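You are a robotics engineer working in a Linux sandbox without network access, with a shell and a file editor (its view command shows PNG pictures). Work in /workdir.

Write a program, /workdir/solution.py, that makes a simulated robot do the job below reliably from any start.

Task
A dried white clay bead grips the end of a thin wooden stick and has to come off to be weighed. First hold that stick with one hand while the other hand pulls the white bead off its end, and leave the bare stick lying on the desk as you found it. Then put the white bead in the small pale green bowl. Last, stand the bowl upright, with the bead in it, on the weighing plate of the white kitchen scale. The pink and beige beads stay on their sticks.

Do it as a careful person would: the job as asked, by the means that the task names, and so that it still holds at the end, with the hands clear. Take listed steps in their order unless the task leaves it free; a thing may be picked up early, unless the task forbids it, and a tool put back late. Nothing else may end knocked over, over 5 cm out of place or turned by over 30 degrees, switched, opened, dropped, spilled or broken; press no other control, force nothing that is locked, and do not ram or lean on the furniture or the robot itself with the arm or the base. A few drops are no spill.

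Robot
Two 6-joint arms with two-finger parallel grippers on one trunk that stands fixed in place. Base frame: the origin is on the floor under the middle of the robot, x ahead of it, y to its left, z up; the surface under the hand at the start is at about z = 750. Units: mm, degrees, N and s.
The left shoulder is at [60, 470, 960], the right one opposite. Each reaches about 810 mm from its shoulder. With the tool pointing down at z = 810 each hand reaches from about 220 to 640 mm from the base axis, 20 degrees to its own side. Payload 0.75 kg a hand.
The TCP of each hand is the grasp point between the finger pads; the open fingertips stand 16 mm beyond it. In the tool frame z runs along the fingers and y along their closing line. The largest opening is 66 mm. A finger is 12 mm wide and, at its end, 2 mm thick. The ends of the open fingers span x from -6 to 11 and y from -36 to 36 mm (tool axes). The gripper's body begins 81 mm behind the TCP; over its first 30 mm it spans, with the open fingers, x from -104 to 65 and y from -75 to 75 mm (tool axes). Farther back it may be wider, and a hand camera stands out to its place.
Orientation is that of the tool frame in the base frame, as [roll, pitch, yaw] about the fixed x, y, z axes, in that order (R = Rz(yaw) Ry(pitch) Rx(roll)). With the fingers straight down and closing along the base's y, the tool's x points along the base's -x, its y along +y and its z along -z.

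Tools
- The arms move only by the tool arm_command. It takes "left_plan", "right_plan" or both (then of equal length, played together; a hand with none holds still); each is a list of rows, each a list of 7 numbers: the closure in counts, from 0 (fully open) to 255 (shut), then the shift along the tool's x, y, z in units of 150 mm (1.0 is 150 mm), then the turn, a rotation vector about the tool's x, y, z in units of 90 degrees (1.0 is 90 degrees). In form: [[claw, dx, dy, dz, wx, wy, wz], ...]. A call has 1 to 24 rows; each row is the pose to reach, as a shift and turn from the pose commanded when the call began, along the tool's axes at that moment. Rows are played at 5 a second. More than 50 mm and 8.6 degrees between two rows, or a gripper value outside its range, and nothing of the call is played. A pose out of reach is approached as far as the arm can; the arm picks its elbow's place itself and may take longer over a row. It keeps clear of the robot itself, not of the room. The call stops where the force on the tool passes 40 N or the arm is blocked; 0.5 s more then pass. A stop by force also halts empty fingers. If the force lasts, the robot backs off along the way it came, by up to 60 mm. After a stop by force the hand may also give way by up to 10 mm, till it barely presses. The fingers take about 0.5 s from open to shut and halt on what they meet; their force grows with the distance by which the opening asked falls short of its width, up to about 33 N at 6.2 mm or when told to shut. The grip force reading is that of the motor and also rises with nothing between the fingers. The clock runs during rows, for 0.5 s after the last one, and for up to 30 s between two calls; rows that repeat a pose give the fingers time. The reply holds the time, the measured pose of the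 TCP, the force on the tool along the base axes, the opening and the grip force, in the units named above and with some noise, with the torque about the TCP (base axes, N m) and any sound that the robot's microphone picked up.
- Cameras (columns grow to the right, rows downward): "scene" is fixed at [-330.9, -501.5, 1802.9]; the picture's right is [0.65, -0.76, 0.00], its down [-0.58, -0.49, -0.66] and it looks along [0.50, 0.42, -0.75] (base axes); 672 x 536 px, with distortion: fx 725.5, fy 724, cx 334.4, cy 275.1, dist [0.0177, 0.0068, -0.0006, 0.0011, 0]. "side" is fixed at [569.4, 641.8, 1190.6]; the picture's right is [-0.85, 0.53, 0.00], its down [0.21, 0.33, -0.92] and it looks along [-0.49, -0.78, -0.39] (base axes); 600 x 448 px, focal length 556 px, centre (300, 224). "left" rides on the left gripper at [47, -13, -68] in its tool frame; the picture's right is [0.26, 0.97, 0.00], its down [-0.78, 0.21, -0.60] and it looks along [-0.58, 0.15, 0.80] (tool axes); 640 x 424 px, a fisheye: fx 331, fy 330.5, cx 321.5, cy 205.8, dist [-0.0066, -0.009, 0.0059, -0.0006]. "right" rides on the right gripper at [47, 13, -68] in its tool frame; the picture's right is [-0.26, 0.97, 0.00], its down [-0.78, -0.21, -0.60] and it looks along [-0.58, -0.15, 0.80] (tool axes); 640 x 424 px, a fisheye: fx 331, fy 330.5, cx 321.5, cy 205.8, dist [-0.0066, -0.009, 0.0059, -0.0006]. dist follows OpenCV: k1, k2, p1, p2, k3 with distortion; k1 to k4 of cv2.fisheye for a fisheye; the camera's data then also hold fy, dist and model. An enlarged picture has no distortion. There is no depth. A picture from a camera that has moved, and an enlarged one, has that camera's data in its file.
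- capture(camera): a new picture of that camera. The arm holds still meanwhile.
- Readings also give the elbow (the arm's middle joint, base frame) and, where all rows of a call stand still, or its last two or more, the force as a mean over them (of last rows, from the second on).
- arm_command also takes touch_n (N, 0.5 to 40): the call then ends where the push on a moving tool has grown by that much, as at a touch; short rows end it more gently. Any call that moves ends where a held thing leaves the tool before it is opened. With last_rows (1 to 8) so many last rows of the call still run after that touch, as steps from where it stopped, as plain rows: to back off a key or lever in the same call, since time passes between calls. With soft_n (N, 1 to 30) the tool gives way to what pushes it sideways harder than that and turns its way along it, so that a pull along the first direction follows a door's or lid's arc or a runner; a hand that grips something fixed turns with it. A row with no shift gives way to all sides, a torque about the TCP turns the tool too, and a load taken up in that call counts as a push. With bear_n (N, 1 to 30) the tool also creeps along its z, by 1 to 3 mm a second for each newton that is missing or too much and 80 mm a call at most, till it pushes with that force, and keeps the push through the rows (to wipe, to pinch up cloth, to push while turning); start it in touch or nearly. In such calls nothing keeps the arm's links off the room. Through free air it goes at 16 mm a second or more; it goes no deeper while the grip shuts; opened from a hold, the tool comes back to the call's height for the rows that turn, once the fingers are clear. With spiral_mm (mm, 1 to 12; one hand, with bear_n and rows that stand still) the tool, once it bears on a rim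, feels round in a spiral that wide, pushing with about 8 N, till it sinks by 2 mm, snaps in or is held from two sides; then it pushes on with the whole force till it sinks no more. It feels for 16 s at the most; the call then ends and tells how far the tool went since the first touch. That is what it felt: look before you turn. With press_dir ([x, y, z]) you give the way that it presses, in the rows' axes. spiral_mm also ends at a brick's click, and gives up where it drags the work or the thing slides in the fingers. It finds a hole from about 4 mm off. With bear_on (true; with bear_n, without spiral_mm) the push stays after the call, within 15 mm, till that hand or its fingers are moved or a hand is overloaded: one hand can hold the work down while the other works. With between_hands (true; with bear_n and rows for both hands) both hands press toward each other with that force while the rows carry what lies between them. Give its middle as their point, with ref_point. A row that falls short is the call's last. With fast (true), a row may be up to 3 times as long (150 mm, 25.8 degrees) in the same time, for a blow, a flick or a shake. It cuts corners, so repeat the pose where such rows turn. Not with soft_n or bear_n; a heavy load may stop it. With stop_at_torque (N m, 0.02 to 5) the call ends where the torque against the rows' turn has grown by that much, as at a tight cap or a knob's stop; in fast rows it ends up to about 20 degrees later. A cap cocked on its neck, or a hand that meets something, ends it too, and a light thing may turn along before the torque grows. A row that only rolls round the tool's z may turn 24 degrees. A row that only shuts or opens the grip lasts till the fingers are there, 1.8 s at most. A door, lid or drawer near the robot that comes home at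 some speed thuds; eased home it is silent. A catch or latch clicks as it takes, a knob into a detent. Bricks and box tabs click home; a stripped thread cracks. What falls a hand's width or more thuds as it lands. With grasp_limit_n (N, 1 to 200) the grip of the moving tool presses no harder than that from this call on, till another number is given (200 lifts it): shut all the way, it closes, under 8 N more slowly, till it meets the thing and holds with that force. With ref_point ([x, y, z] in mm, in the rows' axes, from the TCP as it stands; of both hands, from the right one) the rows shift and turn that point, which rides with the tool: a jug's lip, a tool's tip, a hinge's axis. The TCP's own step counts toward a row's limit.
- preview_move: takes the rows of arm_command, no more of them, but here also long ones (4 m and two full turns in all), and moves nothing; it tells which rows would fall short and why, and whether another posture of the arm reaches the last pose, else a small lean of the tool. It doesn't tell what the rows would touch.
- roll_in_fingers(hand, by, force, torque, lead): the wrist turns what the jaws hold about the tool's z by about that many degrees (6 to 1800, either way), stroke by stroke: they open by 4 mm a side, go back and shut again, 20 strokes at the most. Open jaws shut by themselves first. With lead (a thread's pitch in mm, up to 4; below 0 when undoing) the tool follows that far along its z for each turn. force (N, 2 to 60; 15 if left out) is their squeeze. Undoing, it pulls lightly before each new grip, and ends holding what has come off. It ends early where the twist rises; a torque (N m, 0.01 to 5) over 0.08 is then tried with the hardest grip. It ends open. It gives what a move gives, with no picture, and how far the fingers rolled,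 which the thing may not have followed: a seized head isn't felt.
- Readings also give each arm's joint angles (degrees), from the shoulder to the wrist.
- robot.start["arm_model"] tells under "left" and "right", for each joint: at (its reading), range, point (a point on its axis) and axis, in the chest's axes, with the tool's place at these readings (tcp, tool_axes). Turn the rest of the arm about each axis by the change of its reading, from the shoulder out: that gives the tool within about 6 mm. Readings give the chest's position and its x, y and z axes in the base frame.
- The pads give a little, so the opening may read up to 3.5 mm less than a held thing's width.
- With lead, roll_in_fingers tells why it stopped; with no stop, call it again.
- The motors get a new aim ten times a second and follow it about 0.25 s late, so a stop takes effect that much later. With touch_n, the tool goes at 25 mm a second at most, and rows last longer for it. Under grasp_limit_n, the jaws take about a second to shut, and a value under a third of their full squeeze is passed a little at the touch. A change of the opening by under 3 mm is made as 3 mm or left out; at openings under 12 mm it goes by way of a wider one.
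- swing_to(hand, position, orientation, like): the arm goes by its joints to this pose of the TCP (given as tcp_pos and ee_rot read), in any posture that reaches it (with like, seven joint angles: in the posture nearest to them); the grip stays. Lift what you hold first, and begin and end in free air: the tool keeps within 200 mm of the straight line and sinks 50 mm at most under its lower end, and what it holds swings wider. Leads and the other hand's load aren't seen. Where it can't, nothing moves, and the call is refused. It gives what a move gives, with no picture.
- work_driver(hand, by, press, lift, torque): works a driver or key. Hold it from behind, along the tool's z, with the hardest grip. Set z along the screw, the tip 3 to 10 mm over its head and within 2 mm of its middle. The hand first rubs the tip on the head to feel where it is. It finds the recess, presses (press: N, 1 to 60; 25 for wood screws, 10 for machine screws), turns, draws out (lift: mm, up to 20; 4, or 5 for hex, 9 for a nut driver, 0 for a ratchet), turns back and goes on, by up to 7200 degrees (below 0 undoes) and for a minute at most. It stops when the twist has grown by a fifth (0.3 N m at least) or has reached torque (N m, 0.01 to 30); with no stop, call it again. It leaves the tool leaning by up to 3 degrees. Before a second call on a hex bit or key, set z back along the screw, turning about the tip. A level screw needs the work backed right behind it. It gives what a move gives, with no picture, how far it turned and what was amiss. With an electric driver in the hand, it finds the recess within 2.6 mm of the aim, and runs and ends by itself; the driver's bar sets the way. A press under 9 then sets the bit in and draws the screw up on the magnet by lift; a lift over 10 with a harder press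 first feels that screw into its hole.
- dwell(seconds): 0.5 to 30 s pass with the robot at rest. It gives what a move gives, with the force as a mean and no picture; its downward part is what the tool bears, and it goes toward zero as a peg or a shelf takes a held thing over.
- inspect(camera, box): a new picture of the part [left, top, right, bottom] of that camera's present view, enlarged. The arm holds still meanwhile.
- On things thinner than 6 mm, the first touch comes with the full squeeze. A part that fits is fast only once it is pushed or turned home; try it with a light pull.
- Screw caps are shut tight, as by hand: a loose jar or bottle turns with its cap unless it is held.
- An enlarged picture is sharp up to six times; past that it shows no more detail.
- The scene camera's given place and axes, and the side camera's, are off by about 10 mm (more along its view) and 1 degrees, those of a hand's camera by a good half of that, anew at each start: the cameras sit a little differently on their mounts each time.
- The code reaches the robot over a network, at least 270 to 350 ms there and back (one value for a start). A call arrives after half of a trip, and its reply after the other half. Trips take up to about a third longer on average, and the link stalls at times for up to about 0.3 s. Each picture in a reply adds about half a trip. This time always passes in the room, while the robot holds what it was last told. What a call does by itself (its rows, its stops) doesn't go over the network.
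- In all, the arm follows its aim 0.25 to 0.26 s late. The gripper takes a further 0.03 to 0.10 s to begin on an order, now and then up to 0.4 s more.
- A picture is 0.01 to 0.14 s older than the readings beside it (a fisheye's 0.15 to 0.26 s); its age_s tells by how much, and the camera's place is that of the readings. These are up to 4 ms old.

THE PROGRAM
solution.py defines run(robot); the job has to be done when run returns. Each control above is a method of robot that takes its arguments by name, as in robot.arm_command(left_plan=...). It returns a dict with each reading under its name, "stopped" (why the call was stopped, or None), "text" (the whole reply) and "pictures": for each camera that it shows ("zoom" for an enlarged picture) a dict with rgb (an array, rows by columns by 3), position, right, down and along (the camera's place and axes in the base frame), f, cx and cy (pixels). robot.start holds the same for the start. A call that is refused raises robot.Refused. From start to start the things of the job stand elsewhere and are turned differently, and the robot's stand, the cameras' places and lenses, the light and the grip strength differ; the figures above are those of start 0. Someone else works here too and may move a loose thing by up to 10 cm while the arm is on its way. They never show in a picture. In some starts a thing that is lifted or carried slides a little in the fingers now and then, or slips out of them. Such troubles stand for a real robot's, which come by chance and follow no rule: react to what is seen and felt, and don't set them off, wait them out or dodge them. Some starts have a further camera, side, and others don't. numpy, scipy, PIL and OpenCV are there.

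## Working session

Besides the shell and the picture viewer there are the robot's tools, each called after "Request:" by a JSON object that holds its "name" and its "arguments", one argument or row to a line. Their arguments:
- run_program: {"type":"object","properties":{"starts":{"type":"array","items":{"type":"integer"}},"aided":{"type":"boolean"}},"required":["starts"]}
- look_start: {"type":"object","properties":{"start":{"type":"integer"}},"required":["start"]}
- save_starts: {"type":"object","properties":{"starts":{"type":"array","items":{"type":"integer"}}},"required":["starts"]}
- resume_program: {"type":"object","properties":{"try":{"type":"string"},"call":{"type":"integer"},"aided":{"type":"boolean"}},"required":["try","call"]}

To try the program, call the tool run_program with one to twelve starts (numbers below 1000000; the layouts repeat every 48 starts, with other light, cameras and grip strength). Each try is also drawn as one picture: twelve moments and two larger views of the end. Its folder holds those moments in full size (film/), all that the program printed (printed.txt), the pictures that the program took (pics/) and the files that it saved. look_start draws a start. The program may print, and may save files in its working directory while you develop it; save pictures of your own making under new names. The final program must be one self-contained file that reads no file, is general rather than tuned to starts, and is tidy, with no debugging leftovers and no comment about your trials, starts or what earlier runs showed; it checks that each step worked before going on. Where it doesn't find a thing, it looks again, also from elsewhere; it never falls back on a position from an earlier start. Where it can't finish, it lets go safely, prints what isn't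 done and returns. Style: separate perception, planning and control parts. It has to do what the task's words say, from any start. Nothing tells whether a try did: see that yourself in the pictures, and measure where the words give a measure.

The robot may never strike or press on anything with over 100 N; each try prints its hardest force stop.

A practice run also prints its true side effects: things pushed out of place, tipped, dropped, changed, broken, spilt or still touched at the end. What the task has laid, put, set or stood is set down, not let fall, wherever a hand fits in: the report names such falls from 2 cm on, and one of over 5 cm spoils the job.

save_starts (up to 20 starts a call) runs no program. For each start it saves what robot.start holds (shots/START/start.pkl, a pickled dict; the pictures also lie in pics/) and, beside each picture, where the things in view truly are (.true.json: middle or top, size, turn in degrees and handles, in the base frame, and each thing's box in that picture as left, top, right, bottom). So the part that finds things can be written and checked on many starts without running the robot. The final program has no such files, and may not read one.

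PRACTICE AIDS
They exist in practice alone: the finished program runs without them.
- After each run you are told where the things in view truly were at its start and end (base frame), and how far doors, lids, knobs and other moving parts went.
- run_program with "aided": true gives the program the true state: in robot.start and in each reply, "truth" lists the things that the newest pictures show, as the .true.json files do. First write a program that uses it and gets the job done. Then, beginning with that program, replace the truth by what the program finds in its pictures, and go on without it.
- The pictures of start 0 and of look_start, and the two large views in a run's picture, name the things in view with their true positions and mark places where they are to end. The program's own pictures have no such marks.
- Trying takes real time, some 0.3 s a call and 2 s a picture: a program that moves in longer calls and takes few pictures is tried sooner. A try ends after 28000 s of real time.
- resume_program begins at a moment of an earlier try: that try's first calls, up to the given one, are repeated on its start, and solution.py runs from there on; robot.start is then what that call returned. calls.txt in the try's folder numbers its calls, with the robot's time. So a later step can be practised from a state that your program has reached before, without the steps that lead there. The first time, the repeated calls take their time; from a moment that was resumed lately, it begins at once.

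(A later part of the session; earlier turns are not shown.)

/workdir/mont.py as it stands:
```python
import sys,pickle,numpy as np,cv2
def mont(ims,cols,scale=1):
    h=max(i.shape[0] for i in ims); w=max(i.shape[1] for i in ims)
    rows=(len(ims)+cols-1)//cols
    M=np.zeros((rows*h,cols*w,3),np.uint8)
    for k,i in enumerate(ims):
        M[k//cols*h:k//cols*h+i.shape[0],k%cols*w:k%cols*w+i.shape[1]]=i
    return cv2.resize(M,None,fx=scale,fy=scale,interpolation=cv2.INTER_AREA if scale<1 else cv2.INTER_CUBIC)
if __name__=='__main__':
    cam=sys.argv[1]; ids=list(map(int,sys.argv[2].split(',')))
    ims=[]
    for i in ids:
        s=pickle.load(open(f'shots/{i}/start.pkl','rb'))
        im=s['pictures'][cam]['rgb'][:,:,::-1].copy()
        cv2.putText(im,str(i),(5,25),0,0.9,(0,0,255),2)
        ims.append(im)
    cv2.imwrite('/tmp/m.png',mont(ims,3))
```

View /tmp/m.png

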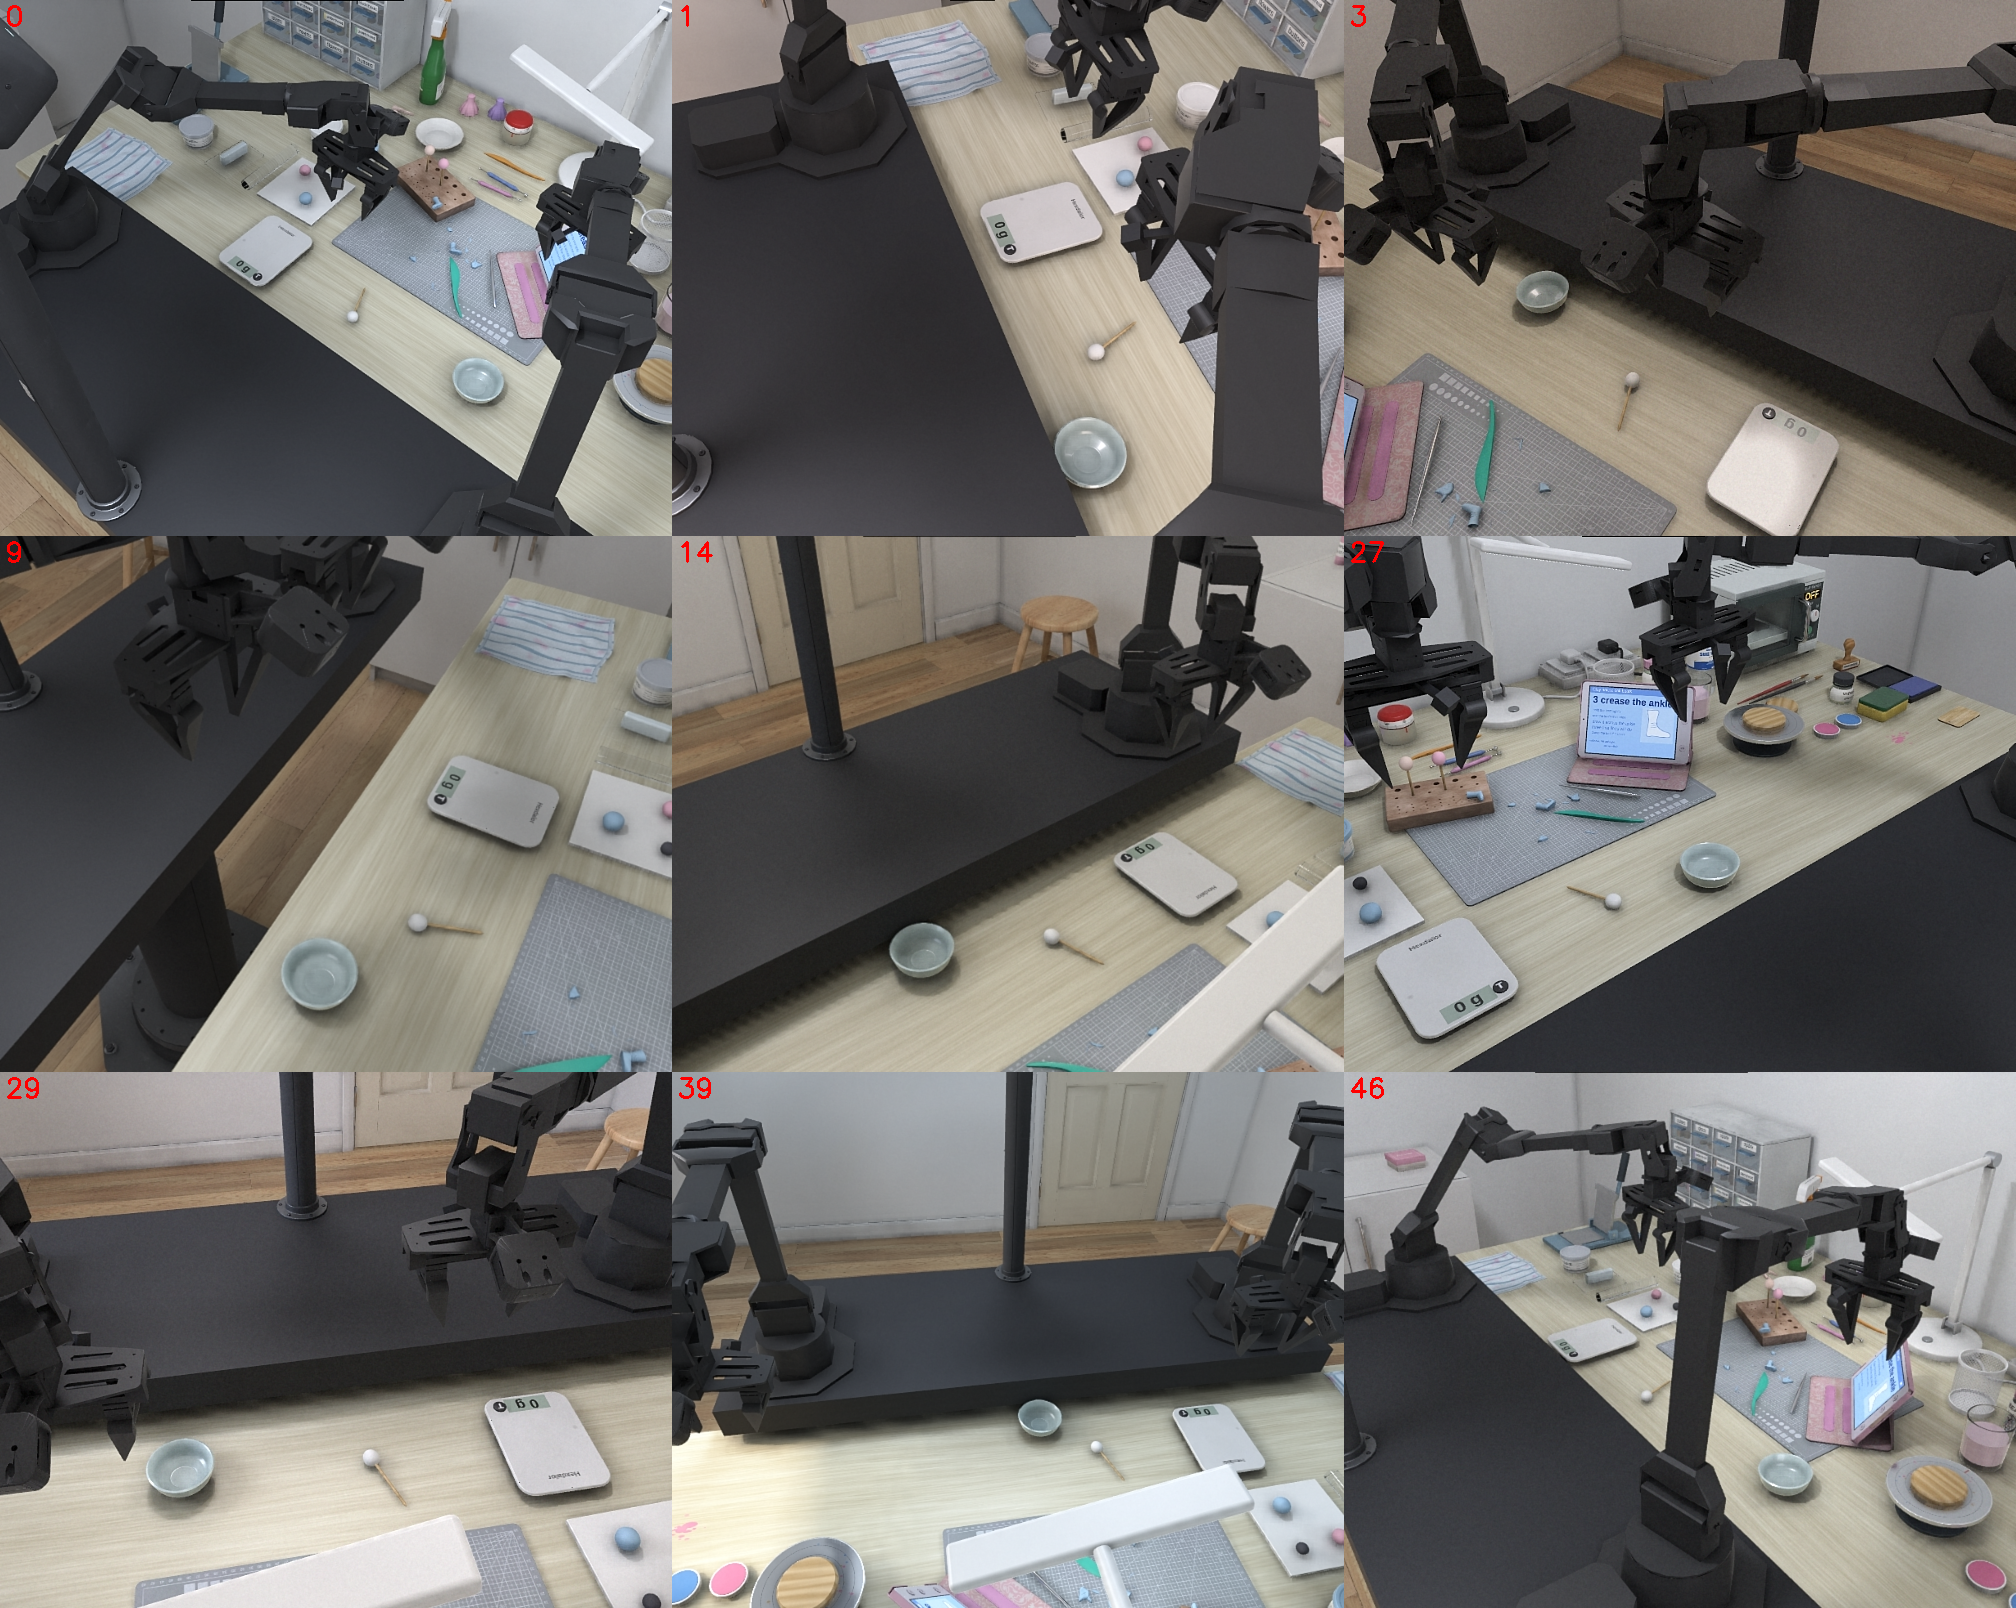

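```bash
cd /workdir; python3 mont.py left 0,1,3,9,14,27,29,39,46; cp /tmp/m.png /tmp/m1.png;  python3 mont.py side 0,1,3,9,14,27,29,39,46
```

```text
(no output)
```

View /tmp/m1.png

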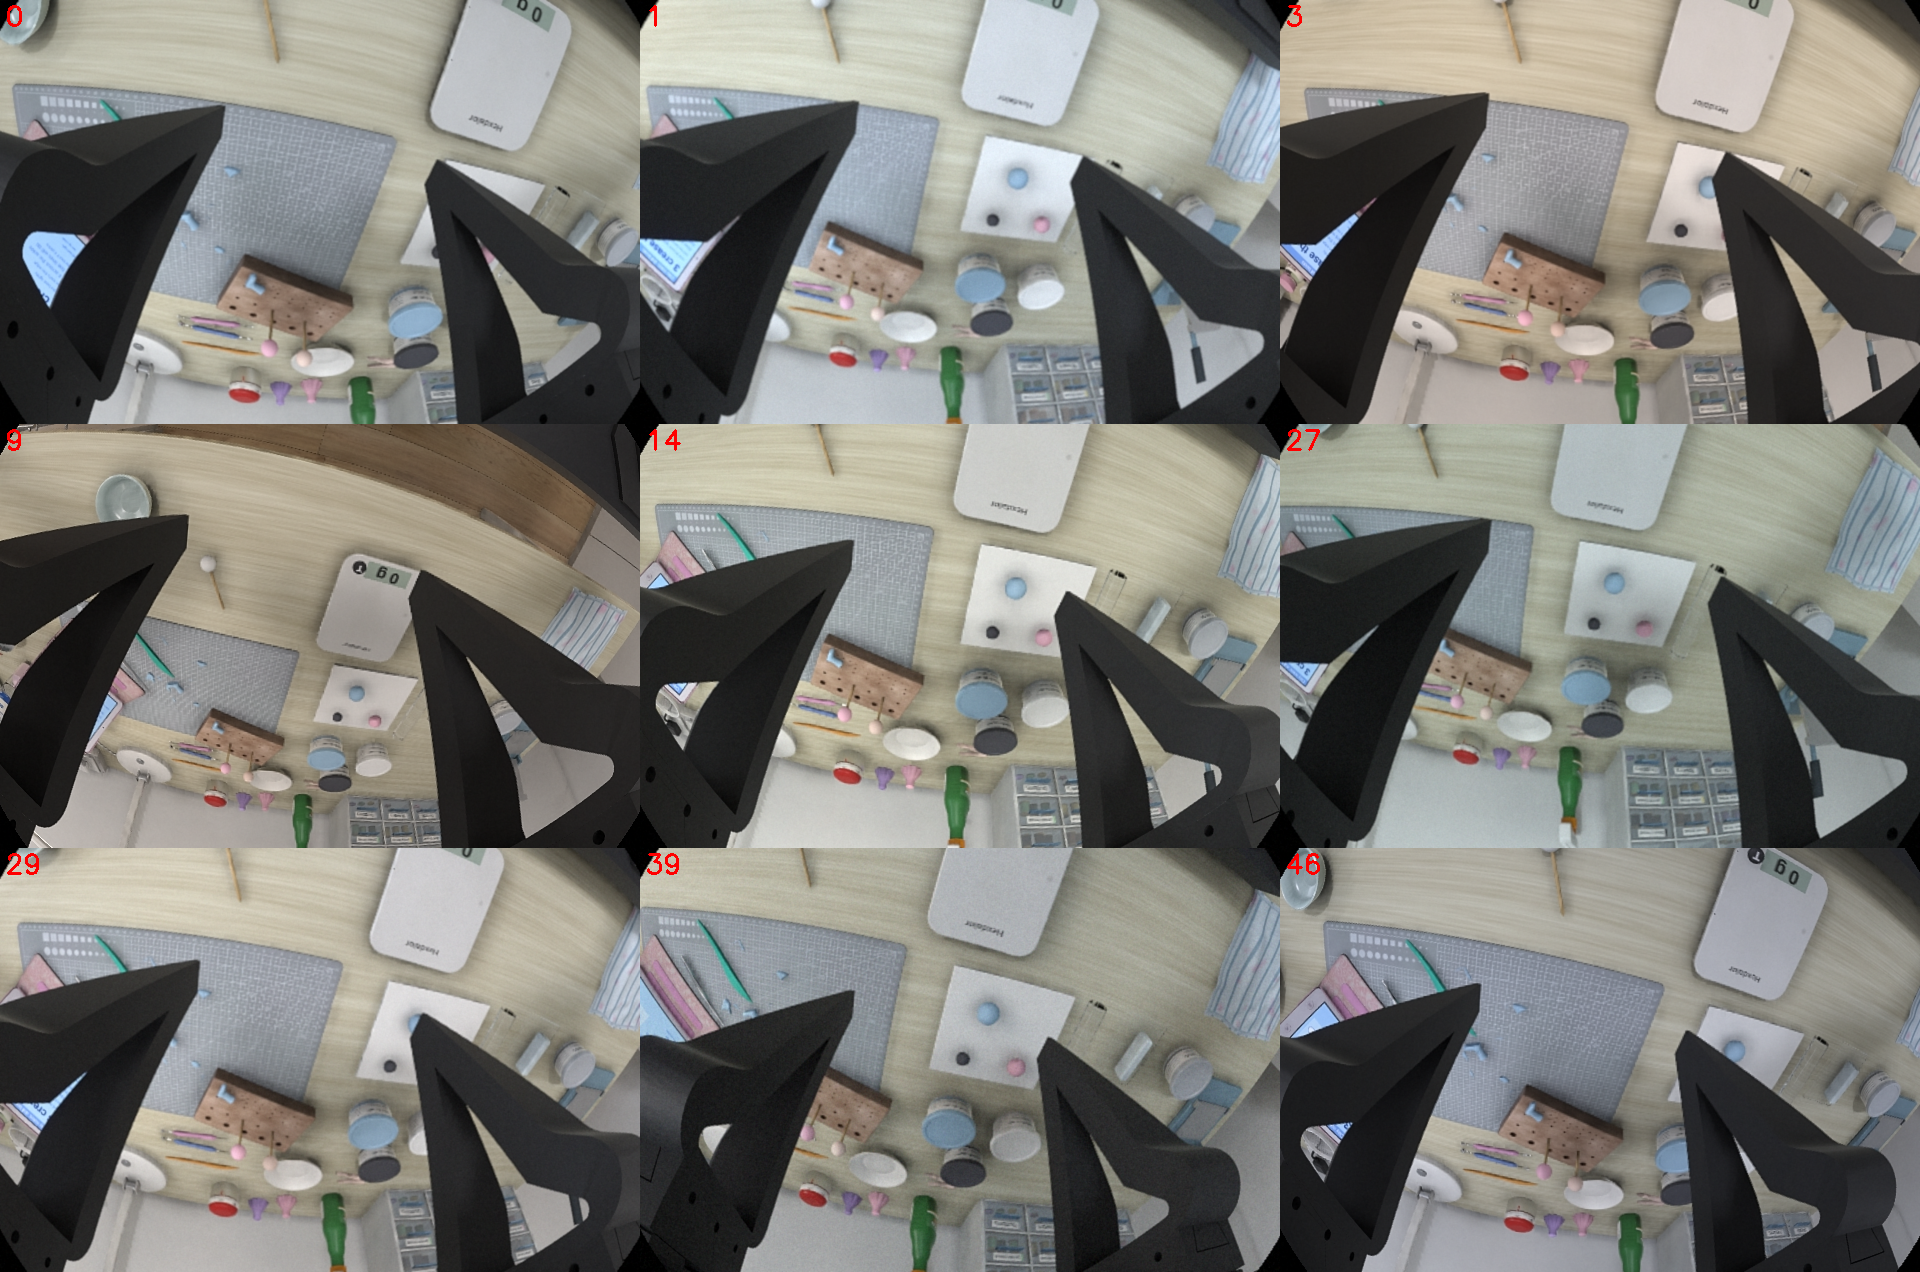

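View /tmp/m.png

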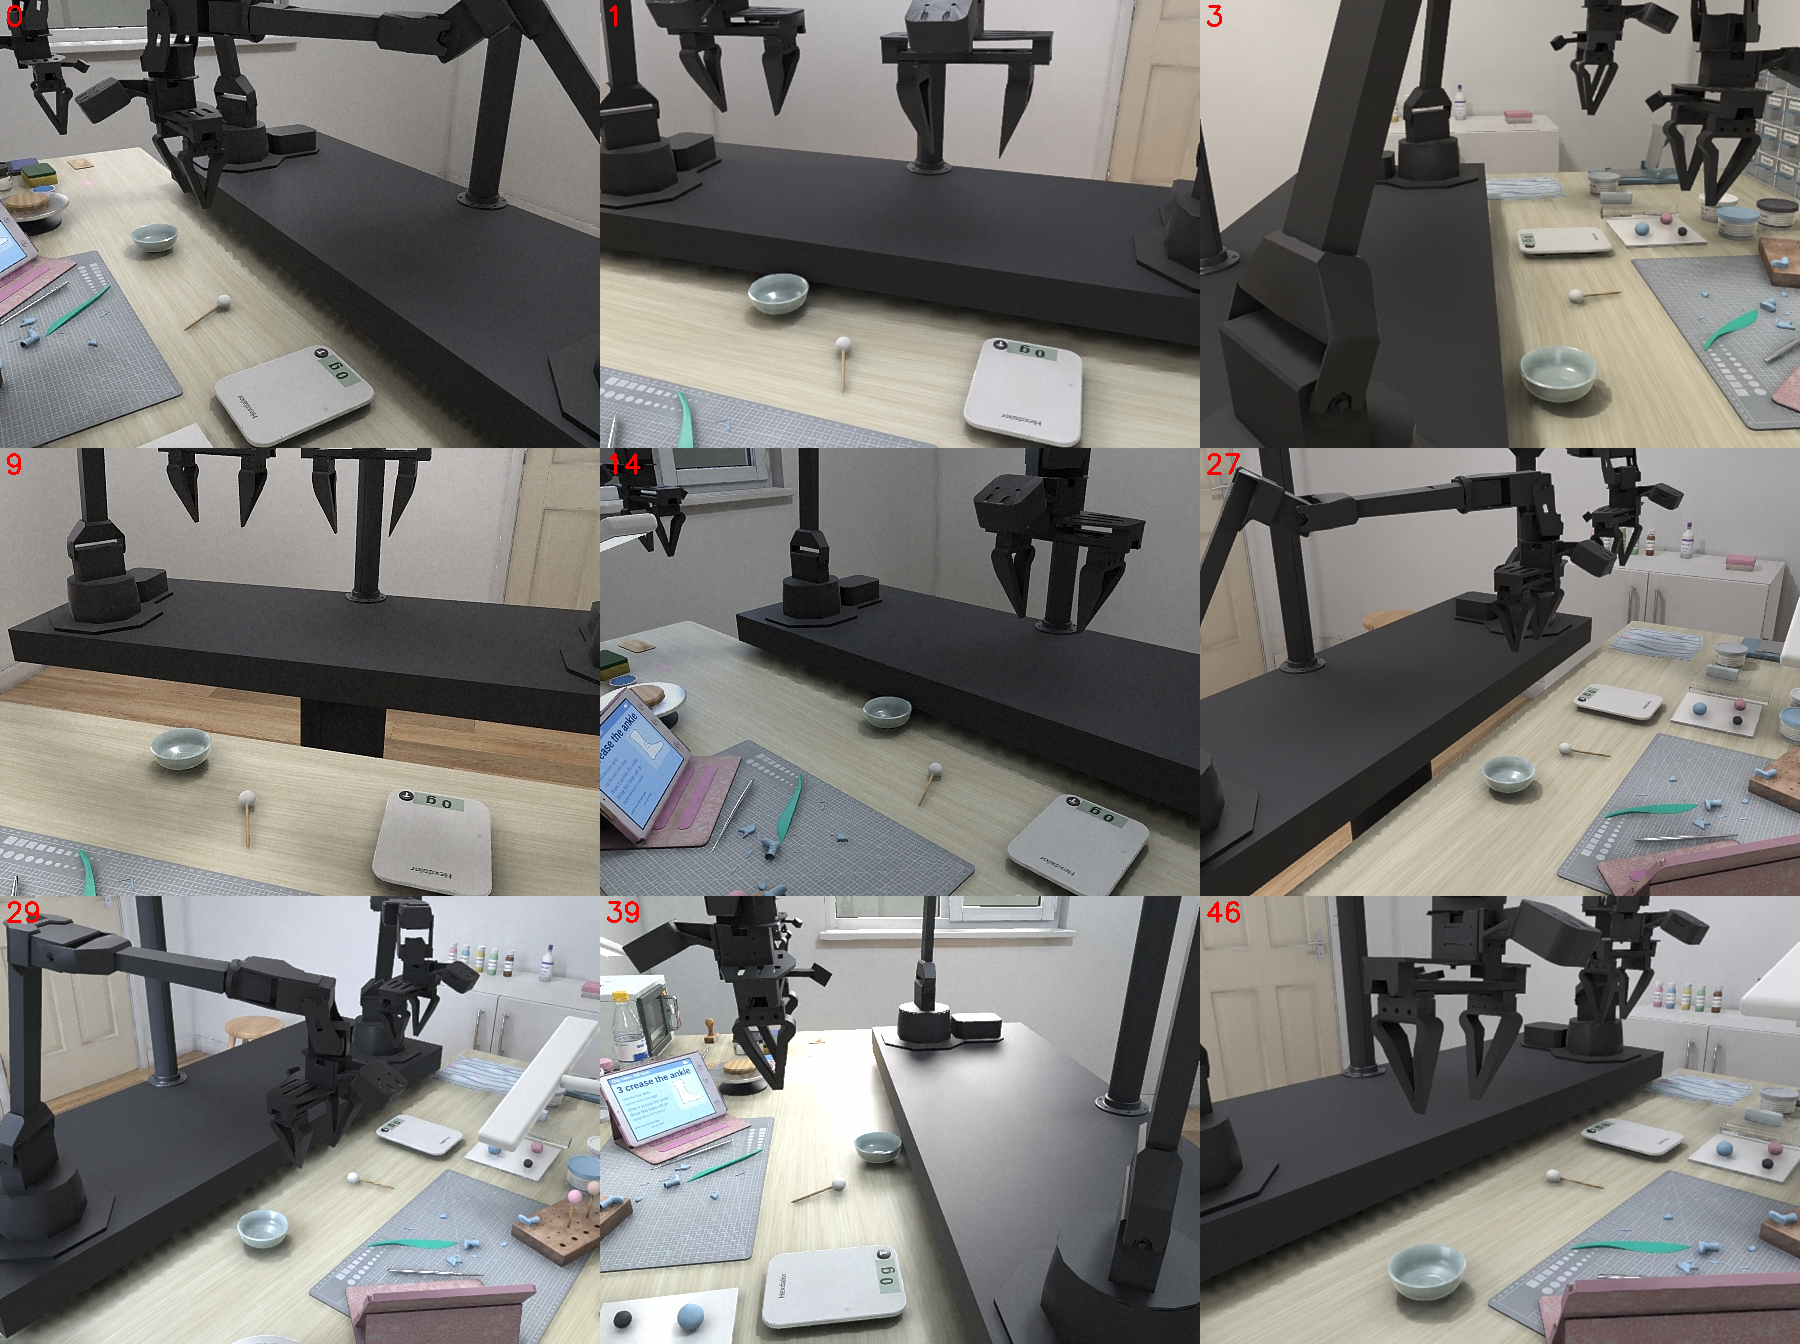

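```bash
mkdir -p /workdir/dev; cd /workdir; cat > dev/exp_base.py <<'E'
import numpy as np, cv2, pickle, time, os
from scipy.spatial.transform import Rotation as Rot
np.set_printoptions(precision=1, suppress=True, linewidth=150)
def Rof(rpy): return Rot.from_euler('xyz', rpy, degrees=True).as_matrix()
def RZ(a): return Rot.from_euler('z',a,degrees=True).as_matrix()
def RV(v): return Rot.from_rotvec(np.asarray(v,float),degrees=True).as_matrix()
def LOG(R): return Rot.from_matrix(R).as_rotvec(degrees=True)
DOWN=np.diag([-1.,1,-1])
class X:
    def __init__(s,robot):
        s.r=robot; s.last=robot.start; s.claw={'left':0,'right':0}; s.shots=[]
        s.cmd={h:s.pose(h) for h in s.claw}
    def pose(s,h): return np.array(s.last[h+'_tcp_pos'],float),Rof(s.last[h+'_ee_rot'])
    def go(s,goals,step=30,astep=7,hold=1,tag='',**kw):
        n=1; D={}
        for h,(p,R) in goals.items():
            p0,R0=s.cmd[h]; d=R0.T@(np.array(p,float)-p0); w=LOG(R0.T@R); D[h]=(d,w)
            n=max(n,int(np.ceil(np.linalg.norm(d)/step)),int(np.ceil(np.linalg.norm(w)/astep)))
        if n+hold>24:
            mid={h:(s.cmd[h][0]+s.cmd[h][1]@D[h][0]/2,s.cmd[h][1]@RV(D[h][1]/2)) for h in goals}
            s.go(mid,step,astep,0,tag,**kw); return s.go(goals,step,astep,hold,tag,**kw)
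        plans={h+'_plan':[[s.claw[h],*(d*min(k,n)/n/150),*(w*min(k,n)/n/90)] for k in range(1,n+hold+1)] for h,(d,w) in D.items()}
        plans={k:[[float(x) for x in r] for r in v] for k,v in plans.items()}
        s.last=s.r.arm_command(**plans,**kw)
        for h,(p,R) in goals.items(): s.cmd[h]=(np.array(p,float),R)
        s.show(goals,tag); return s.last
    def show(s,hands,tag=''):
        for h in hands:
            p,R=s.pose(h); L=s.last
            print(f"{tag:8s} t={L['t']:.1f} {h[0]} p",p,'err',p-s.cmd[h][0],'rot',LOG(R@s.cmd[h][1].T),'F',L[h+'_force'],'w',L[h+'_gripper_width'],'g',L[h+'_grasp_force'],'q',np.round(L[h+'_joint angles']).astype(int),L['stopped'] or '')
    def grip(s,h,c,n=3,**kw):
        s.claw[h]=c; return s.go({h:s.cmd[h]},hold=n-1,tag='grip',**kw)
    def cap(s,*cams,tag=''):
        for c in cams:
            r=s.r.capture(camera=c); s.shots.append((tag,c,r))
        return r
    def save(s):
        pickle.dump((s.r.start,s.shots),open('shots.pkl','wb'))
def truth(r,name):
    for t in r['truth']:
        if t['name']==name and 'centre' in t: return t
E
cat dev/exp_base.py > solution.py; cat >> solution.py <<'E'
def run(robot):
    print(os.getcwd(), os.listdir('.'))
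    x=X(robot)
    print(type(robot.start['truth']), str(robot.start['truth'])[:300])
    r=x.go({'left':([300,150,950],DOWN),'right':([300,-200,950],DOWN)})
    print(r['text']); print(list(r), list(r.get('pictures',{})))
    r=x.cap('left','right',tag='survey'); print(r['text']); print(list(r))
    st=np.array(truth(robot.start,'white bead stick')['centre'])
    R=RZ(22)@DOWN
    x.go({'right':([300,-300,950],DOWN)})
    x.go({'left':(st+[0,0,120],R)}); x.cap('left',tag='120')
    x.go({'left':(st+[0,0,60],R)}); x.cap('left',tag='60')
    p=st+[0,0,60.]
    for d in ([2,0,0],)*4+([-2,0,0],)*4+([0,2,0],)*4+([0,-2,0],)*4+([0,0,2],)*4+([0,0,-2],)*4:
        p=p+d; x.go({'left':(p,R)},tag=str(d).replace(' ',''))
    for c in (64,128,180,220,255):
        x.grip('left',c); x.cap('left',tag='claw%d'%c)
    x.grip('left',170)
    x.go({'left':(st+[0,0,30],R)}); x.cap('left','scene','side',tag='30')
    r=x.go({'left':(st+[0,0,-10],R)},step=3,touch_n=4); print(r['text']); x.cap('left',tag='touch')
    x.cmd['left']=x.pose('left')
    x.grip('left',255); x.cap('left',tag='shut')
    x.go({'left':(x.cmd['left'][0]+[0,0,40],R)}); x.cap('left','side',tag='lift')
    print(robot.preview_move(left_plan=[[255,0,0,-0.2,0,0,0]])['text'])
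    print(robot.preview_move(left_plan=[[255,0,-2,0,0,0,0]]))
    x.save()
E
```

```text
(no output)
```

Request:
{"name": "run_program", "arguments": {
  "starts": [0],
  "aided": true
}}

```text
start 0: the program ran to its end; ended at 63 s after 56 calls; force stops 0; side effects: none; picture: runs/004_start0/film.png
truly, at the start (base frame, mm): white bead stick middle [333.0, -14.0, 756.0], turned -90.0 degrees; white clay bead middle [296.0, -29.0, 760.0], turned -90.0 degrees; bead bowl top [319.0, -279.0, 757.0], turned 56.0 degrees; bead bowl middle [319.0, -279.0, 767.0], turned 56.0 degrees; kitchen scale pan top [328.0, 200.0, 768.0], turned -90.0 degrees; tablet next key middle [557.0, -368.0, 852.0], slid to -0.0 (shut 0.0, open 1.0); tablet back key middle [545.0, -356.0, 827.0], slid to -0.0 (shut 0.0, open 1.0); tablet power key middle [527.0, -337.0, 787.0], slid to -0.0 (shut 0.0, open 1.0); white tablet middle [608.0, -294.0, 818.0], turned -136.0 degrees; tablet holder middle [611.0, -297.0, 817.0], turned to 0.1 degrees (shut 0.0, open -45.0); pointed clay offcut middle [485.0, -29.0, 755.0]; kitchen scale tare button middle [247.0, 161.0, 769.0], slid to -0.0 (shut 0.0, open 2.0); tablet case stand middle [624.0, -311.0, 794.0], turned to 0.0 degrees (shut 0.0, open -40.0); clay trimming middle [455.0, -94.0, 754.0], turned -90.0 degrees; kitchen scale middle [310.0, 200.0, 759.0], turned -90.0 degrees; lamp head middle [652.0, -190.0, 1115.0], turned to 15.0 degrees (shut 0.0, open 30.0)
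truly, at the end (base frame, mm): white bead stick middle [333.0, -14.0, 756.0], turned -90.0 degrees; white clay bead middle [296.0, -29.0, 760.0], turned -90.0 degrees; bead bowl top [319.0, -279.0, 757.0], turned 56.0 degrees; bead bowl middle [319.0, -279.0, 767.0], turned 56.0 degrees; kitchen scale pan top [328.0, 200.0, 768.0], turned -90.0 degrees; clay trimming middle [455.0, -94.0, 754.0], turned -90.0 degrees; pointed clay offcut middle [485.0, -29.0, 755.0]; clay trimming middle [452.0, -105.0, 753.0], turned -90.0 degrees; kitchen scale tare button middle [247.0, 161.0, 769.0], slid to -0.0 (shut 0.0, open 2.0); green modelling tool middle [483.0, -128.0, 756.0], turned 37.0 degrees; kitchen scale middle [310.0, 200.0, 759.0], turned -90.0 degrees; creased clay boot middle [553.0, -78.0, 758.0]; clay trimming middle [551.0, -109.0, 753.0], turned -90.0 degrees; big clay offcut middle [552.0, -127.0, 755.0]; grey craft mat middle [565.0, -99.0, 751.0], turned -90.0 degrees; steel detail rod middle [544.0, -170.0, 756.0], turned 36.0 degrees
truly, parts that move: tablet next key slides from 0 (shut) to 1 (open) mm: -0 at the start, -0 to -0 on the way, -0 at the end; tablet back key slides from 0 (shut) to 1 (open) mm: -0 at the start, -0 to -0 on the way, -0 at the end; tablet power key slides from 0 (shut) to 1 (open) mm: -0 at the start, -0 to -0 on the way, -0 at the end; tablet holder turns from 0 (shut) to -45 (open) degrees: 0.1 at the start, 0.1 to 0.1 on the way, 0.1 at the end; kitchen scale tare button slides from 0 (shut) to 2 (open) mm: -0 at the start, -0 to -0 on the way, -0 at the end; tablet case stand turns from 0 (shut) to -40 (open) degrees: 0 at the start, 0 to 0 on the way, 0 at the end; lamp head turns from 0 (shut) to 30 (open) degrees: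 15 at the start, 15 to 15 on the way, 15 at the end
ulder); short by 258.0 mm and 0.0 degrees; no clear posture reaches the last pose from here)', 'truth': [{'name': 'white bead stick', 'centre': [333.0, -14.0, 756.0], 'size': [4.0, 4.0, 79.0], 'yaw': -90.0, 'tilt': 84, 'foot_top_z': [749.0, 762.0]}, {'name': 'white clay bead', 'centre': [296.0, -29.0, 760.0], 'size': [21.0, 21.0, 23.0], 'yaw': -90.0, 'tilt': 84, 'foot_top_z': [746.0, 774.0]}, {'name': 'bead bowl', 'top': [319.0, -279.0, 757.0], 'size': [41.0, 41.0], 'yaw': 56.0}, {'name': 'bead bowl', 'centre': [319.0, -279.0, 767.0], 'size': [84.0, 82.0, 33.0], 'yaw': 56.0, 'tilt': 0, 'foot_top_z': [750.0, 783.0]}, {'name': 'kitchen scale pan', 'top': [328.0, 200.0, 768.0], 'size': [96.0, 80.0], 'yaw': -90.0}, {'name': 'clay trimming', 'centre': [455.0, -94.0, 754.0], 'size': [10.0, 14.0, 1.0], 'yaw': -90.0, 'tilt': 0, 'foot_top_z': [753.0, 754.0]}, {'name': 'pointed clay offcut', 'centre': [485.0, -29.0, 755.0], 'corners': [[491.0, -28.0, 754.0], [485.0, -21.0, 756.0], [481.0, -30.0, 755.0], [483.0, -35.0, 755.0]], 'top_z': 758.0}, {'name': 'clay trimming', 'centre': [452.0, -105.0, 753.0], 'size': [11.0, 8.0, 1.0], 'yaw': -90.0, 'tilt': 0, 'foot_top_z': [753.0, 754.0]}, {'name': 'kitchen scale tare button', 'centre': [247.0, 161.0, 769.0], 'handles': [[247.0, 161.0, 771.0]], 'moves': 'slides', 'axis': [0.0, 0.0, -1.0], 'now': -0.0, 'shut_open': [0.0, 2.0]}, {'name': 'green modelling tool', 'centre': [483.0, -128.0, 756.0], 'size': [150.0, 18.0, 6.0], 'yaw': 37.0, 'tilt': 0, 'foot_top_z': [753.0, 759.0]}, {'name': 'kitchen scale', 'centre': [310.0, 200.0, 759.0], 'size': [120.0, 160.0, 18.0], 'yaw': -90.0, 'tilt': 0, 'foot_top_z': [750.0, 768.0]}, {'name': 'creased clay boot', 'centre': [553.0, -78.0, 758.0], 'corners':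 [[557.0, -92.0, 760.0], [559.0, -67.0, 761.0], [545.0, -71.0, 760.0], [553.0, -91.0, 759.0]], 'top_z': 764.0}, {'name': 'clay trimming', 'centre': [551.0, -109.0, 753.0], 'size': [11.0, 7.0, 1.0], 'yaw': -90.0, 'tilt': 0, 'foot_top_z': [753.0, 754.0]}, {'name': 'big clay offcut', 'centre': [552.0, -127.0, 755.0], 'corners': [[563.0, -122.0, 754.0], [547.0, -120.0, 754.0], [543.0, -130.0, 754.0], [560.0, -137.0, 753.0]], 'top_z': 757.0}, {'name': 'grey craft mat', 'centre': [565.0, -99.0, 751.0], 'size': [450.0, 300.0, 3.0], 'yaw': -90.0, 'tilt': 0, 'foot_top_z': [750.0, 753.0]}, {'name': 'steel detail rod', 'centre': [544.0, -170.0, 756.0], 'size': [148.0, 7.0, 7.0], 'yaw': 36.0, 'tilt': 1, 'foot_top_z': [751.0, 762.0]}], 'pictures': {}}
```

```bash
cd /workdir/runs/004_start0; ls . pics | head -60; cut -c1-400 printed.txt
```

```text
.:
calls.txt
film
film.png
pics
printed.txt
shots.pkl
solution.py

pics:
000_left.json
000_left.png
000_right.json
000_right.png
000_scene.json
000_scene.png
000_side.json
000_side.png
002_left.json
002_left.png
003_right.json
003_right.png
007_left.json
007_left.png
009_left.json
009_left.png
042_left.json
042_left.png
044_left.json
044_left.png
046_left.json
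046_left.png
049_left.json
049_left.png
051_left.json
051_left.png
055_left.json
055_left.png
056_scene.json
056_scene.png
057_side.json
057_side.png
059_left.json
059_left.png
061_left.json
061_left.png
064_left.json
064_left.png
065_side.json
065_side.png
/workdir/runs/004_start0 ['.link', 'solution.py', 'printed.txt', 'pics']
<class 'list'> [{'name': 'white bead stick', 'centre': [333.0, -14.0, 756.0], 'size': [4.0, 4.0, 79.0], 'yaw': -90.0, 'tilt': 84, 'foot_top_z': [749.0, 762.0]}, {'name': 'white clay bead', 'centre': [296.0, -29.0, 760.0], 'size': [21.0, 21.0, 23.0], 'yaw': -90.0, 'tilt': 84, 'foot_top_z': [746.0, 774.0]}, {'name':
         t=2.3 l p [300.7 148.5 944. ] err [ 0.7 -1.5 -6. ] rot [ 0.4  0.5 -0.2] F [8.5, -13.3, 0.0] w 66.1 g 0.0 q [53 12  0 97  0 72 53] 
         t=2.3 r p [ 302.6 -201.6  944.5] err [ 2.6 -1.6 -5.5] rot [-1.   0.4 -0.2] F [12.5, 11.6, 0.4] w 66.1 g 0.0 q [ 48   5   0 106   0  70  48] 
t: 2.3
left_tcp_pos: [300.7, 148.5, 944.0]
left_ee_rot: [179.6, -0.5, 179.8]
left_force: [8.5, -13.3, 0.0]
left_ft_torque: [0.32, 0.11, -0.02]
left_gripper_width: 66.1
left_grasp_force: 0.0
left_joint angles: [53.1, 11.9, 0.0, 97.1, 0.2, 71.7, 52.8]
left_elbow: [132.2, 373.9, 1240.9]
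right_tcp_pos: [302.6, -201.6, 944.5]
right_ee_rot: [-179.0, -0.4, 179.8]
right_force: [12.5, 11.6, 0.4]
right_ft_torque: [-0.23, 0.3, -0.01]
right_gripper_width: 66.1
right_grasp_force: 0.0
right_joint angles: [48.1, 5.1, 0.0, 106.3, -0.4, 69.6, 48.4]
right_elbow: [116.9, -406.1, 1254.0]
left joints allow a turn about the tool's z of: [220.0, -120.0]
right joints allow a turn about the tool's z of: [120.0, -220.0]
chest position: [0.1, -0.1, 960.1]
chest axes: [[1.0, 0.0, 0.0], [0.0, 1.0, 0.0], [0.0, 0.0, 1.0]]
['stopped', 'text', 't', 'left_tcp_pos', 'left_ee_rot', 'left_force', 'left_ft_torque', 'left_gripper_width', 'left_grasp_force', 'left_joint angles', 'left_elbow', 'right_tcp_pos', 'right_ee_rot', 'right_force', 'right_ft_torque', 'right_gripper_width', 'right_grasp_force', 'right_joint angles', 'right_elbow', "left joints allow a turn about the tool's z of", "right joints allow a turn about the 
taken
['stopped', 'text', 'taken', 'truth', 'pictures']
         t=5.1 r p [ 298.9 -299.2  945.6] err [-1.1  0.8 -4.4] rot [-0.7  0.2  0. ] F [12.0, 9.7, 1.1] w 66.1 g 0.1 q [ 36  -7   0 121   0  67  36] 
         t=7.6 l p [336.5 -12.6 880.9] err [3.5 1.4 4.9] rot [-0.4 -0.3 -0.2] F [-12.0, 22.2, -2.3] w 66.1 g 0.0 q [60 46  0 52  0 81 82] 
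         t=9.5 l p [335.9 -15.9 825. ] err [ 2.9 -1.9  9. ] rot [-0.9 -0.5 -0.3] F [2.9, -2.7, 4.8] w 66.1 g 0.1 q [60 50  0 56  0 73 82] 
[2,0,0]  t=11.2 l p [335.8 -15.9 824. ] err [ 0.8 -1.9  8. ] rot [-0.7 -0.4 -0.3] F [-1.9, 2.7, 4.8] w 66.1 g 0.1 q [60 50  0 56  0 73 82] 
[2,0,0]  t=12.6 l p [336.9 -14.3 821.1] err [-0.1 -0.3  5.1] rot [-0.5 -0.3 -0.2] F [-11.6, 20.0, 0.8] w 66.1 g 0.0 q [60 50  0 56  0 73 82] 
[2,0,0]  t=13.8 l p [339.7 -14.5 821.4] err [ 0.7 -0.5  5.4] rot [-0.4 -0.3 -0.2] F [-11.8, 21.6, 1.0] w 66.1 g 0.1 q [60 50  0 56  0 73 82] 
[2,0,0]  t=15.0 l p [340.8 -14.5 821.7] err [-0.2 -0.5  5.7] rot [-0.4 -0.3 -0.2] F [-12.7, 20.8, 0.9] w 66.1 g 0.0 q [60 51  0 55  0 74 82] 
[-2,0,0] t=16.3 l p [340.9 -14.6 821.7] err [ 1.9 -0.6  5.7] rot [-0.4 -0.3 -0.2] F [-3.0, 6.4, 0.1] w 66.1 g 0.2 q [60 51  0 55  0 74 82] 
[-2,0,0] t=17.5 l p [339.9 -14.6 821.1] err [ 2.9 -0.6  5.1] rot [-0.4 -0.1 -0.2] F [4.9, -6.9, 3.4] w 66.1 g 0.1 q [60 51  0 55  0 74 82] 
[-2,0,0] t=18.8 l p [337.7 -14.4 818.9] err [ 2.7 -0.4  2.9] rot [-0.2 -0.1 -0.2] F [5.6, -9.1, 2.8] w 66.1 g 0.1 q [60 51  0 56  0 73 82] 
[-2,0,0] t=20.1 l p [335.1 -13.4 815.3] err [ 2.1  0.6 -0.7] rot [-0.  -0.  -0.2] F [6.5, -11.6, 1.1] w 66.1 g 0.0 q [60 51  0 56  0 73 82] 
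[0,2,0]  t=21.3 l p [333.5 -11.1 810.9] err [ 0.5  0.9 -5.1] rot [ 0.4  0.3 -0.2] F [8.4, -15.2, -0.6] w 66.1 g 0.0 q [60 51  0 57  0 72 82] 
[0,2,0]  t=22.6 l p [332.1  -8.6 807. ] err [-0.9  1.4 -9. ] rot [ 0.8  0.5 -0.2] F [10.4, -19.7, -2.1] w 66.1 g 0.1 q [60 51  0 58  0 72 82] 
[0,2,0]  t=23.8 l p [330.5  -5.8 803.3] err [ -2.5   2.2 -12.7] rot [ 1.2  0.7 -0.2] F [11.1, -20.9, -2.9] w 66.1 g 0.1 q [60 51  0 59  0 72 82] 
[0,2,0]  t=25.1 l p [330.7  -3.1 800.3] err [ -2.3   2.9 -15.7] rot [ 1.4  0.9 -0.2] F [12.0, -23.1, -4.1] w 66.1 g 0.0 q [60 51  0 60  0 71 82] 
[0,-2,0] t=26.4 l p [330.7  -2.9 800.7] err [ -2.3   5.1 -15.3] rot [ 1.4  0.9 -0.2] F [0.3, 0.4, -6.7] w 66.1 g 0.0 q [60 51  0 60  0 71 82] 
[0,-2,0] t=27.6 l p [332.5  -6.5 806. ] err [ -0.5   3.5 -10. ] rot [ 0.9  0.6 -0.2] F [-3.7, 6.9, -5.5] w 66.1 g 0.1 q [60 50  0 59  0 72 82] 
[0,-2,0] t=28.8 l p [333.8 -10.3 811.7] err [ 0.8  1.7 -4.3] rot [ 0.3  0.2 -0.2] F [-6.5, 13.1, -2.1] w 66.1 g 0.2 q [60 50  0 58  0 72 82] 
[0,-2,0] t=30.1 l p [334.4 -13.8 816.5] err [1.4 0.2 0.5] rot [-0.1 -0.  -0.2] F [-8.3, 17.8, -1.1] w 66.1 g 0.0 q [60 50  0 57  0 73 82] 
[0,0,2]  t=31.4 l p [334.2 -13.5 816.9] err [ 1.2  0.5 -1.1] rot [ 0.1  0.1 -0.2] F [-5.0, 8.5, -0.4] w 66.1 g 0.1 q [60 50  0 56  0 73 82] 
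[0,0,2]  t=32.7 l p [333.8 -13.3 817.2] err [ 0.8  0.7 -2.8] rot [ 0.1  0.2 -0.3] F [-5.4, 9.5, -0.9] w 66.1 g 0.1 q [60 50  0 56  0 73 82] 
[0,0,2]  t=33.9 l p [333.6 -13.  817.4] err [ 0.6  1.  -4.6] rot [ 0.3  0.2 -0.3] F [-1.2, 2.3, -2.6] w 66.1 g 0.0 q [60 50  0 56  0 73 82] 
[0,0,2]  t=35.2 l p [333.4 -13.  817.5] err [ 0.4  1.  -6.5] rot [ 0.3  0.2 -0.3] F [2.9, -4.8, -2.4] w 66.1 g 0.0 q [60 50  0 56  0 73 82] 
[0,0,-2] t=36.4 l p [333.3 -13.  817.6] err [ 0.3  1.  -4.4] rot [ 0.3  0.2 -0.3] F [6.3, -9.0, -0.3] w 66.1 g 0.0 q [60 50  0 56  0 73 82] 
[0,0,-2] t=37.7 l p [333.3 -13.  817.6] err [ 0.3  1.  -2.4] rot [ 0.3  0.2 -0.3] F [-2.3, 3.9, -0.8] w 66.1 g 0.2 q [60 50  0 56  0 73 82] 
[0,0,-2] t=38.9 l p [333.8 -13.8 817.5] err [ 0.8  0.2 -0.5] rot [ 0.1  0.1 -0.3] F [4.0, -6.9, 1.5] w 66.1 g 0.0 q [60 50  0 56  0 73 82] 
[0,0,-2] t=40.1 l p [333.8 -14.1 816.6] err [ 0.8 -0.1  0.6] rot [-0.1  0.1 -0.3] F [5.7, -10.1, 1.8] w 66.1 g 0.0 q [60 50  0 57  0 73 82] 
grip     t=41.8 l p [334.2 -14.  816.2] err [1.2 0.  0.2] rot [-0.1 -0.1  0.2] F [4.0, -7.9, 2.2] w 49.0 g 0.0 q [60 50  0 57  0 73 83] 
grip     t=44.4 l p [334.  -14.2 815.8] err [ 1.  -0.2 -0.2] rot [-0.1 -0.1  0.2] F [5.8, -9.1, 2.9] w 33.0 g 0.0 q [60 50  0 57  0 73 83] 
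grip     t=46.5 l p [334.3 -13.8 815.5] err [ 1.3  0.2 -0.5] rot [-0.  -0.2  0.2] F [4.8, -7.1, 0.5] w 19.0 g 0.2 q [60 50  0 57  0 72 83] 
grip     t=48.8 l p [334.  -14.1 815.3] err [ 1.  -0.1 -0.7] rot [-0.  -0.2  0.2] F [5.8, -9.9, 1.5] w 10.1 g 0.1 q [60 50  0 57  0 72 83] 
grip     t=50.9 l p [333.5 -13.9 814.8] err [ 0.5  0.1 -1.2] rot [-0.1 -0.1  0.2] F [6.3, -12.0, 0.7] w 0.0 g 26.1 q [60 50  0 57  0 72 83] 
grip     t=53.1 l p [333.5 -13.3 814.4] err [ 0.5  0.7 -1.6] rot [ 0.1 -0.2  0.2] F [5.7, -9.7, 0.7] w 22.1 g 0.1 q [61 50  0 57  0 72 83] 
         t=54.5 l p [335.1 -17.2 793.3] err [ 2.1 -3.2  7.3] rot [-0.8 -0.7  0.2] F [2.2, -2.5, 5.2] w 22.1 g 0.1 q [61 52  0 58  0 69 83] 
         t=57.3 l p [334.6 -17.  791.2] err [ 1.6 -3.  45.2] rot [-0.9 -0.6  0.1] F [-0.7, 0.3, -0.9] w 22.1 g 0.1 q [61 52  0 58  0 69 83] stopped in row 2 (left hand): the force on the tool changed by as much as was asked; the commanded pose now lies on the row's line, as far along as the tool got
t: 57.3
left_tcp_pos: [334.6, -17.0, 791.2]
left_ee_rot: [-179.0, 0.2, -157.9]
left_force: [-0.7, 0.3, -0.9]
left_ft_torque: [-0.22, -0.22, 0.01]
left_gripper_width: 22.1
left_grasp_force: 0.1
left_joint angles: [60.6, 52.5, 0.0, 57.8, 0.0, 68.6, 82.7]
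left_elbow: [195.0, 231.1, 1094.9]
right_tcp_pos: [298.0, -300.6, 947.3]
right_ee_rot: [-179.7, 0.2, 179.8]
right_force: [1.6, 0.7, 1.9]
right_ft_torque: [-0.22, 0.24, 0.03]
right_gripper_width: 66.1
right_grasp_force: 0.2
right_joint angles: [35.7, -8.1, 0.0, 121.3, -0.3, 66.9, 36.0]
right_elbow: [73.0, -459.9, 1265.1]
left joints allow a turn about the tool's z of: [250.0, -90.0]
chest position: [0.1, -0.1, 960.1]
chest axes: [[1.0, 0.0, 0.0], [0.0, 1.0, 0.0], [0.0, 0.0, 1.0]]
stopped in row 2 (left hand): the force on the tool changed by as much as was asked; the commanded pose now lies on the row's line, as far along as the tool got
grip     t=59.5 l p [335.1 -16.6 791.3] err [0.5 0.4 0.1] rot [ 0.1 -0.2  0. ] F [0.8, -0.1, -1.2] w 0.0 g 25.6 q [61 52  0 58  0 69 83] 
         t=61.4 l p [332.6 -12.2 813.5] err [ -2.    4.8 -17.7] rot [ 1.6  0.8 -0. ] F [0.0, 1.0, -8.5] w 0.0 g 25.7 q [61 52  0 55  0 75 83] 
every row is in reach
{'stopped': None, 'text': 'left hand would fall short: row 1 (row 1: joint 2 at its end (1 is at the shoulder); short by 258.0 mm and 0.0 degrees; no clear posture reaches the last pose from here)', 'left hand would fall short': 'row 1 (row 1: joint 2 at its end (1 is at the shoulder); short by 258.0 mm and 0.0 degrees; no clear posture reaches the last pose from here)', 'truth': [{'name': 'white 
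```

```bash
cd /workdir; cat > dev/show.py <<'E'
import sys,cv2,glob,numpy as np
sys.path.insert(0,'/workdir')
from mont import mont
d=sys.argv[1]; cols=int(sys.argv[2]); sc=float(sys.argv[3])
ims=[]
for n in sys.argv[4:]:
    for f in sorted(glob.glob(f'{d}/pics/{n}*.png')):
        im=cv2.imread(f); cv2.putText(im,f.split('/')[-1][:-4],(5,25),0,0.8,(0,0,255),2); ims.append(im)
cv2.imwrite('/tmp/m.png',mont(ims,cols,sc))
E
python3 dev/show.py runs/004_start0 3 1 002 003 007 009 044 046 051 055 057
```

```text
(no output)
```

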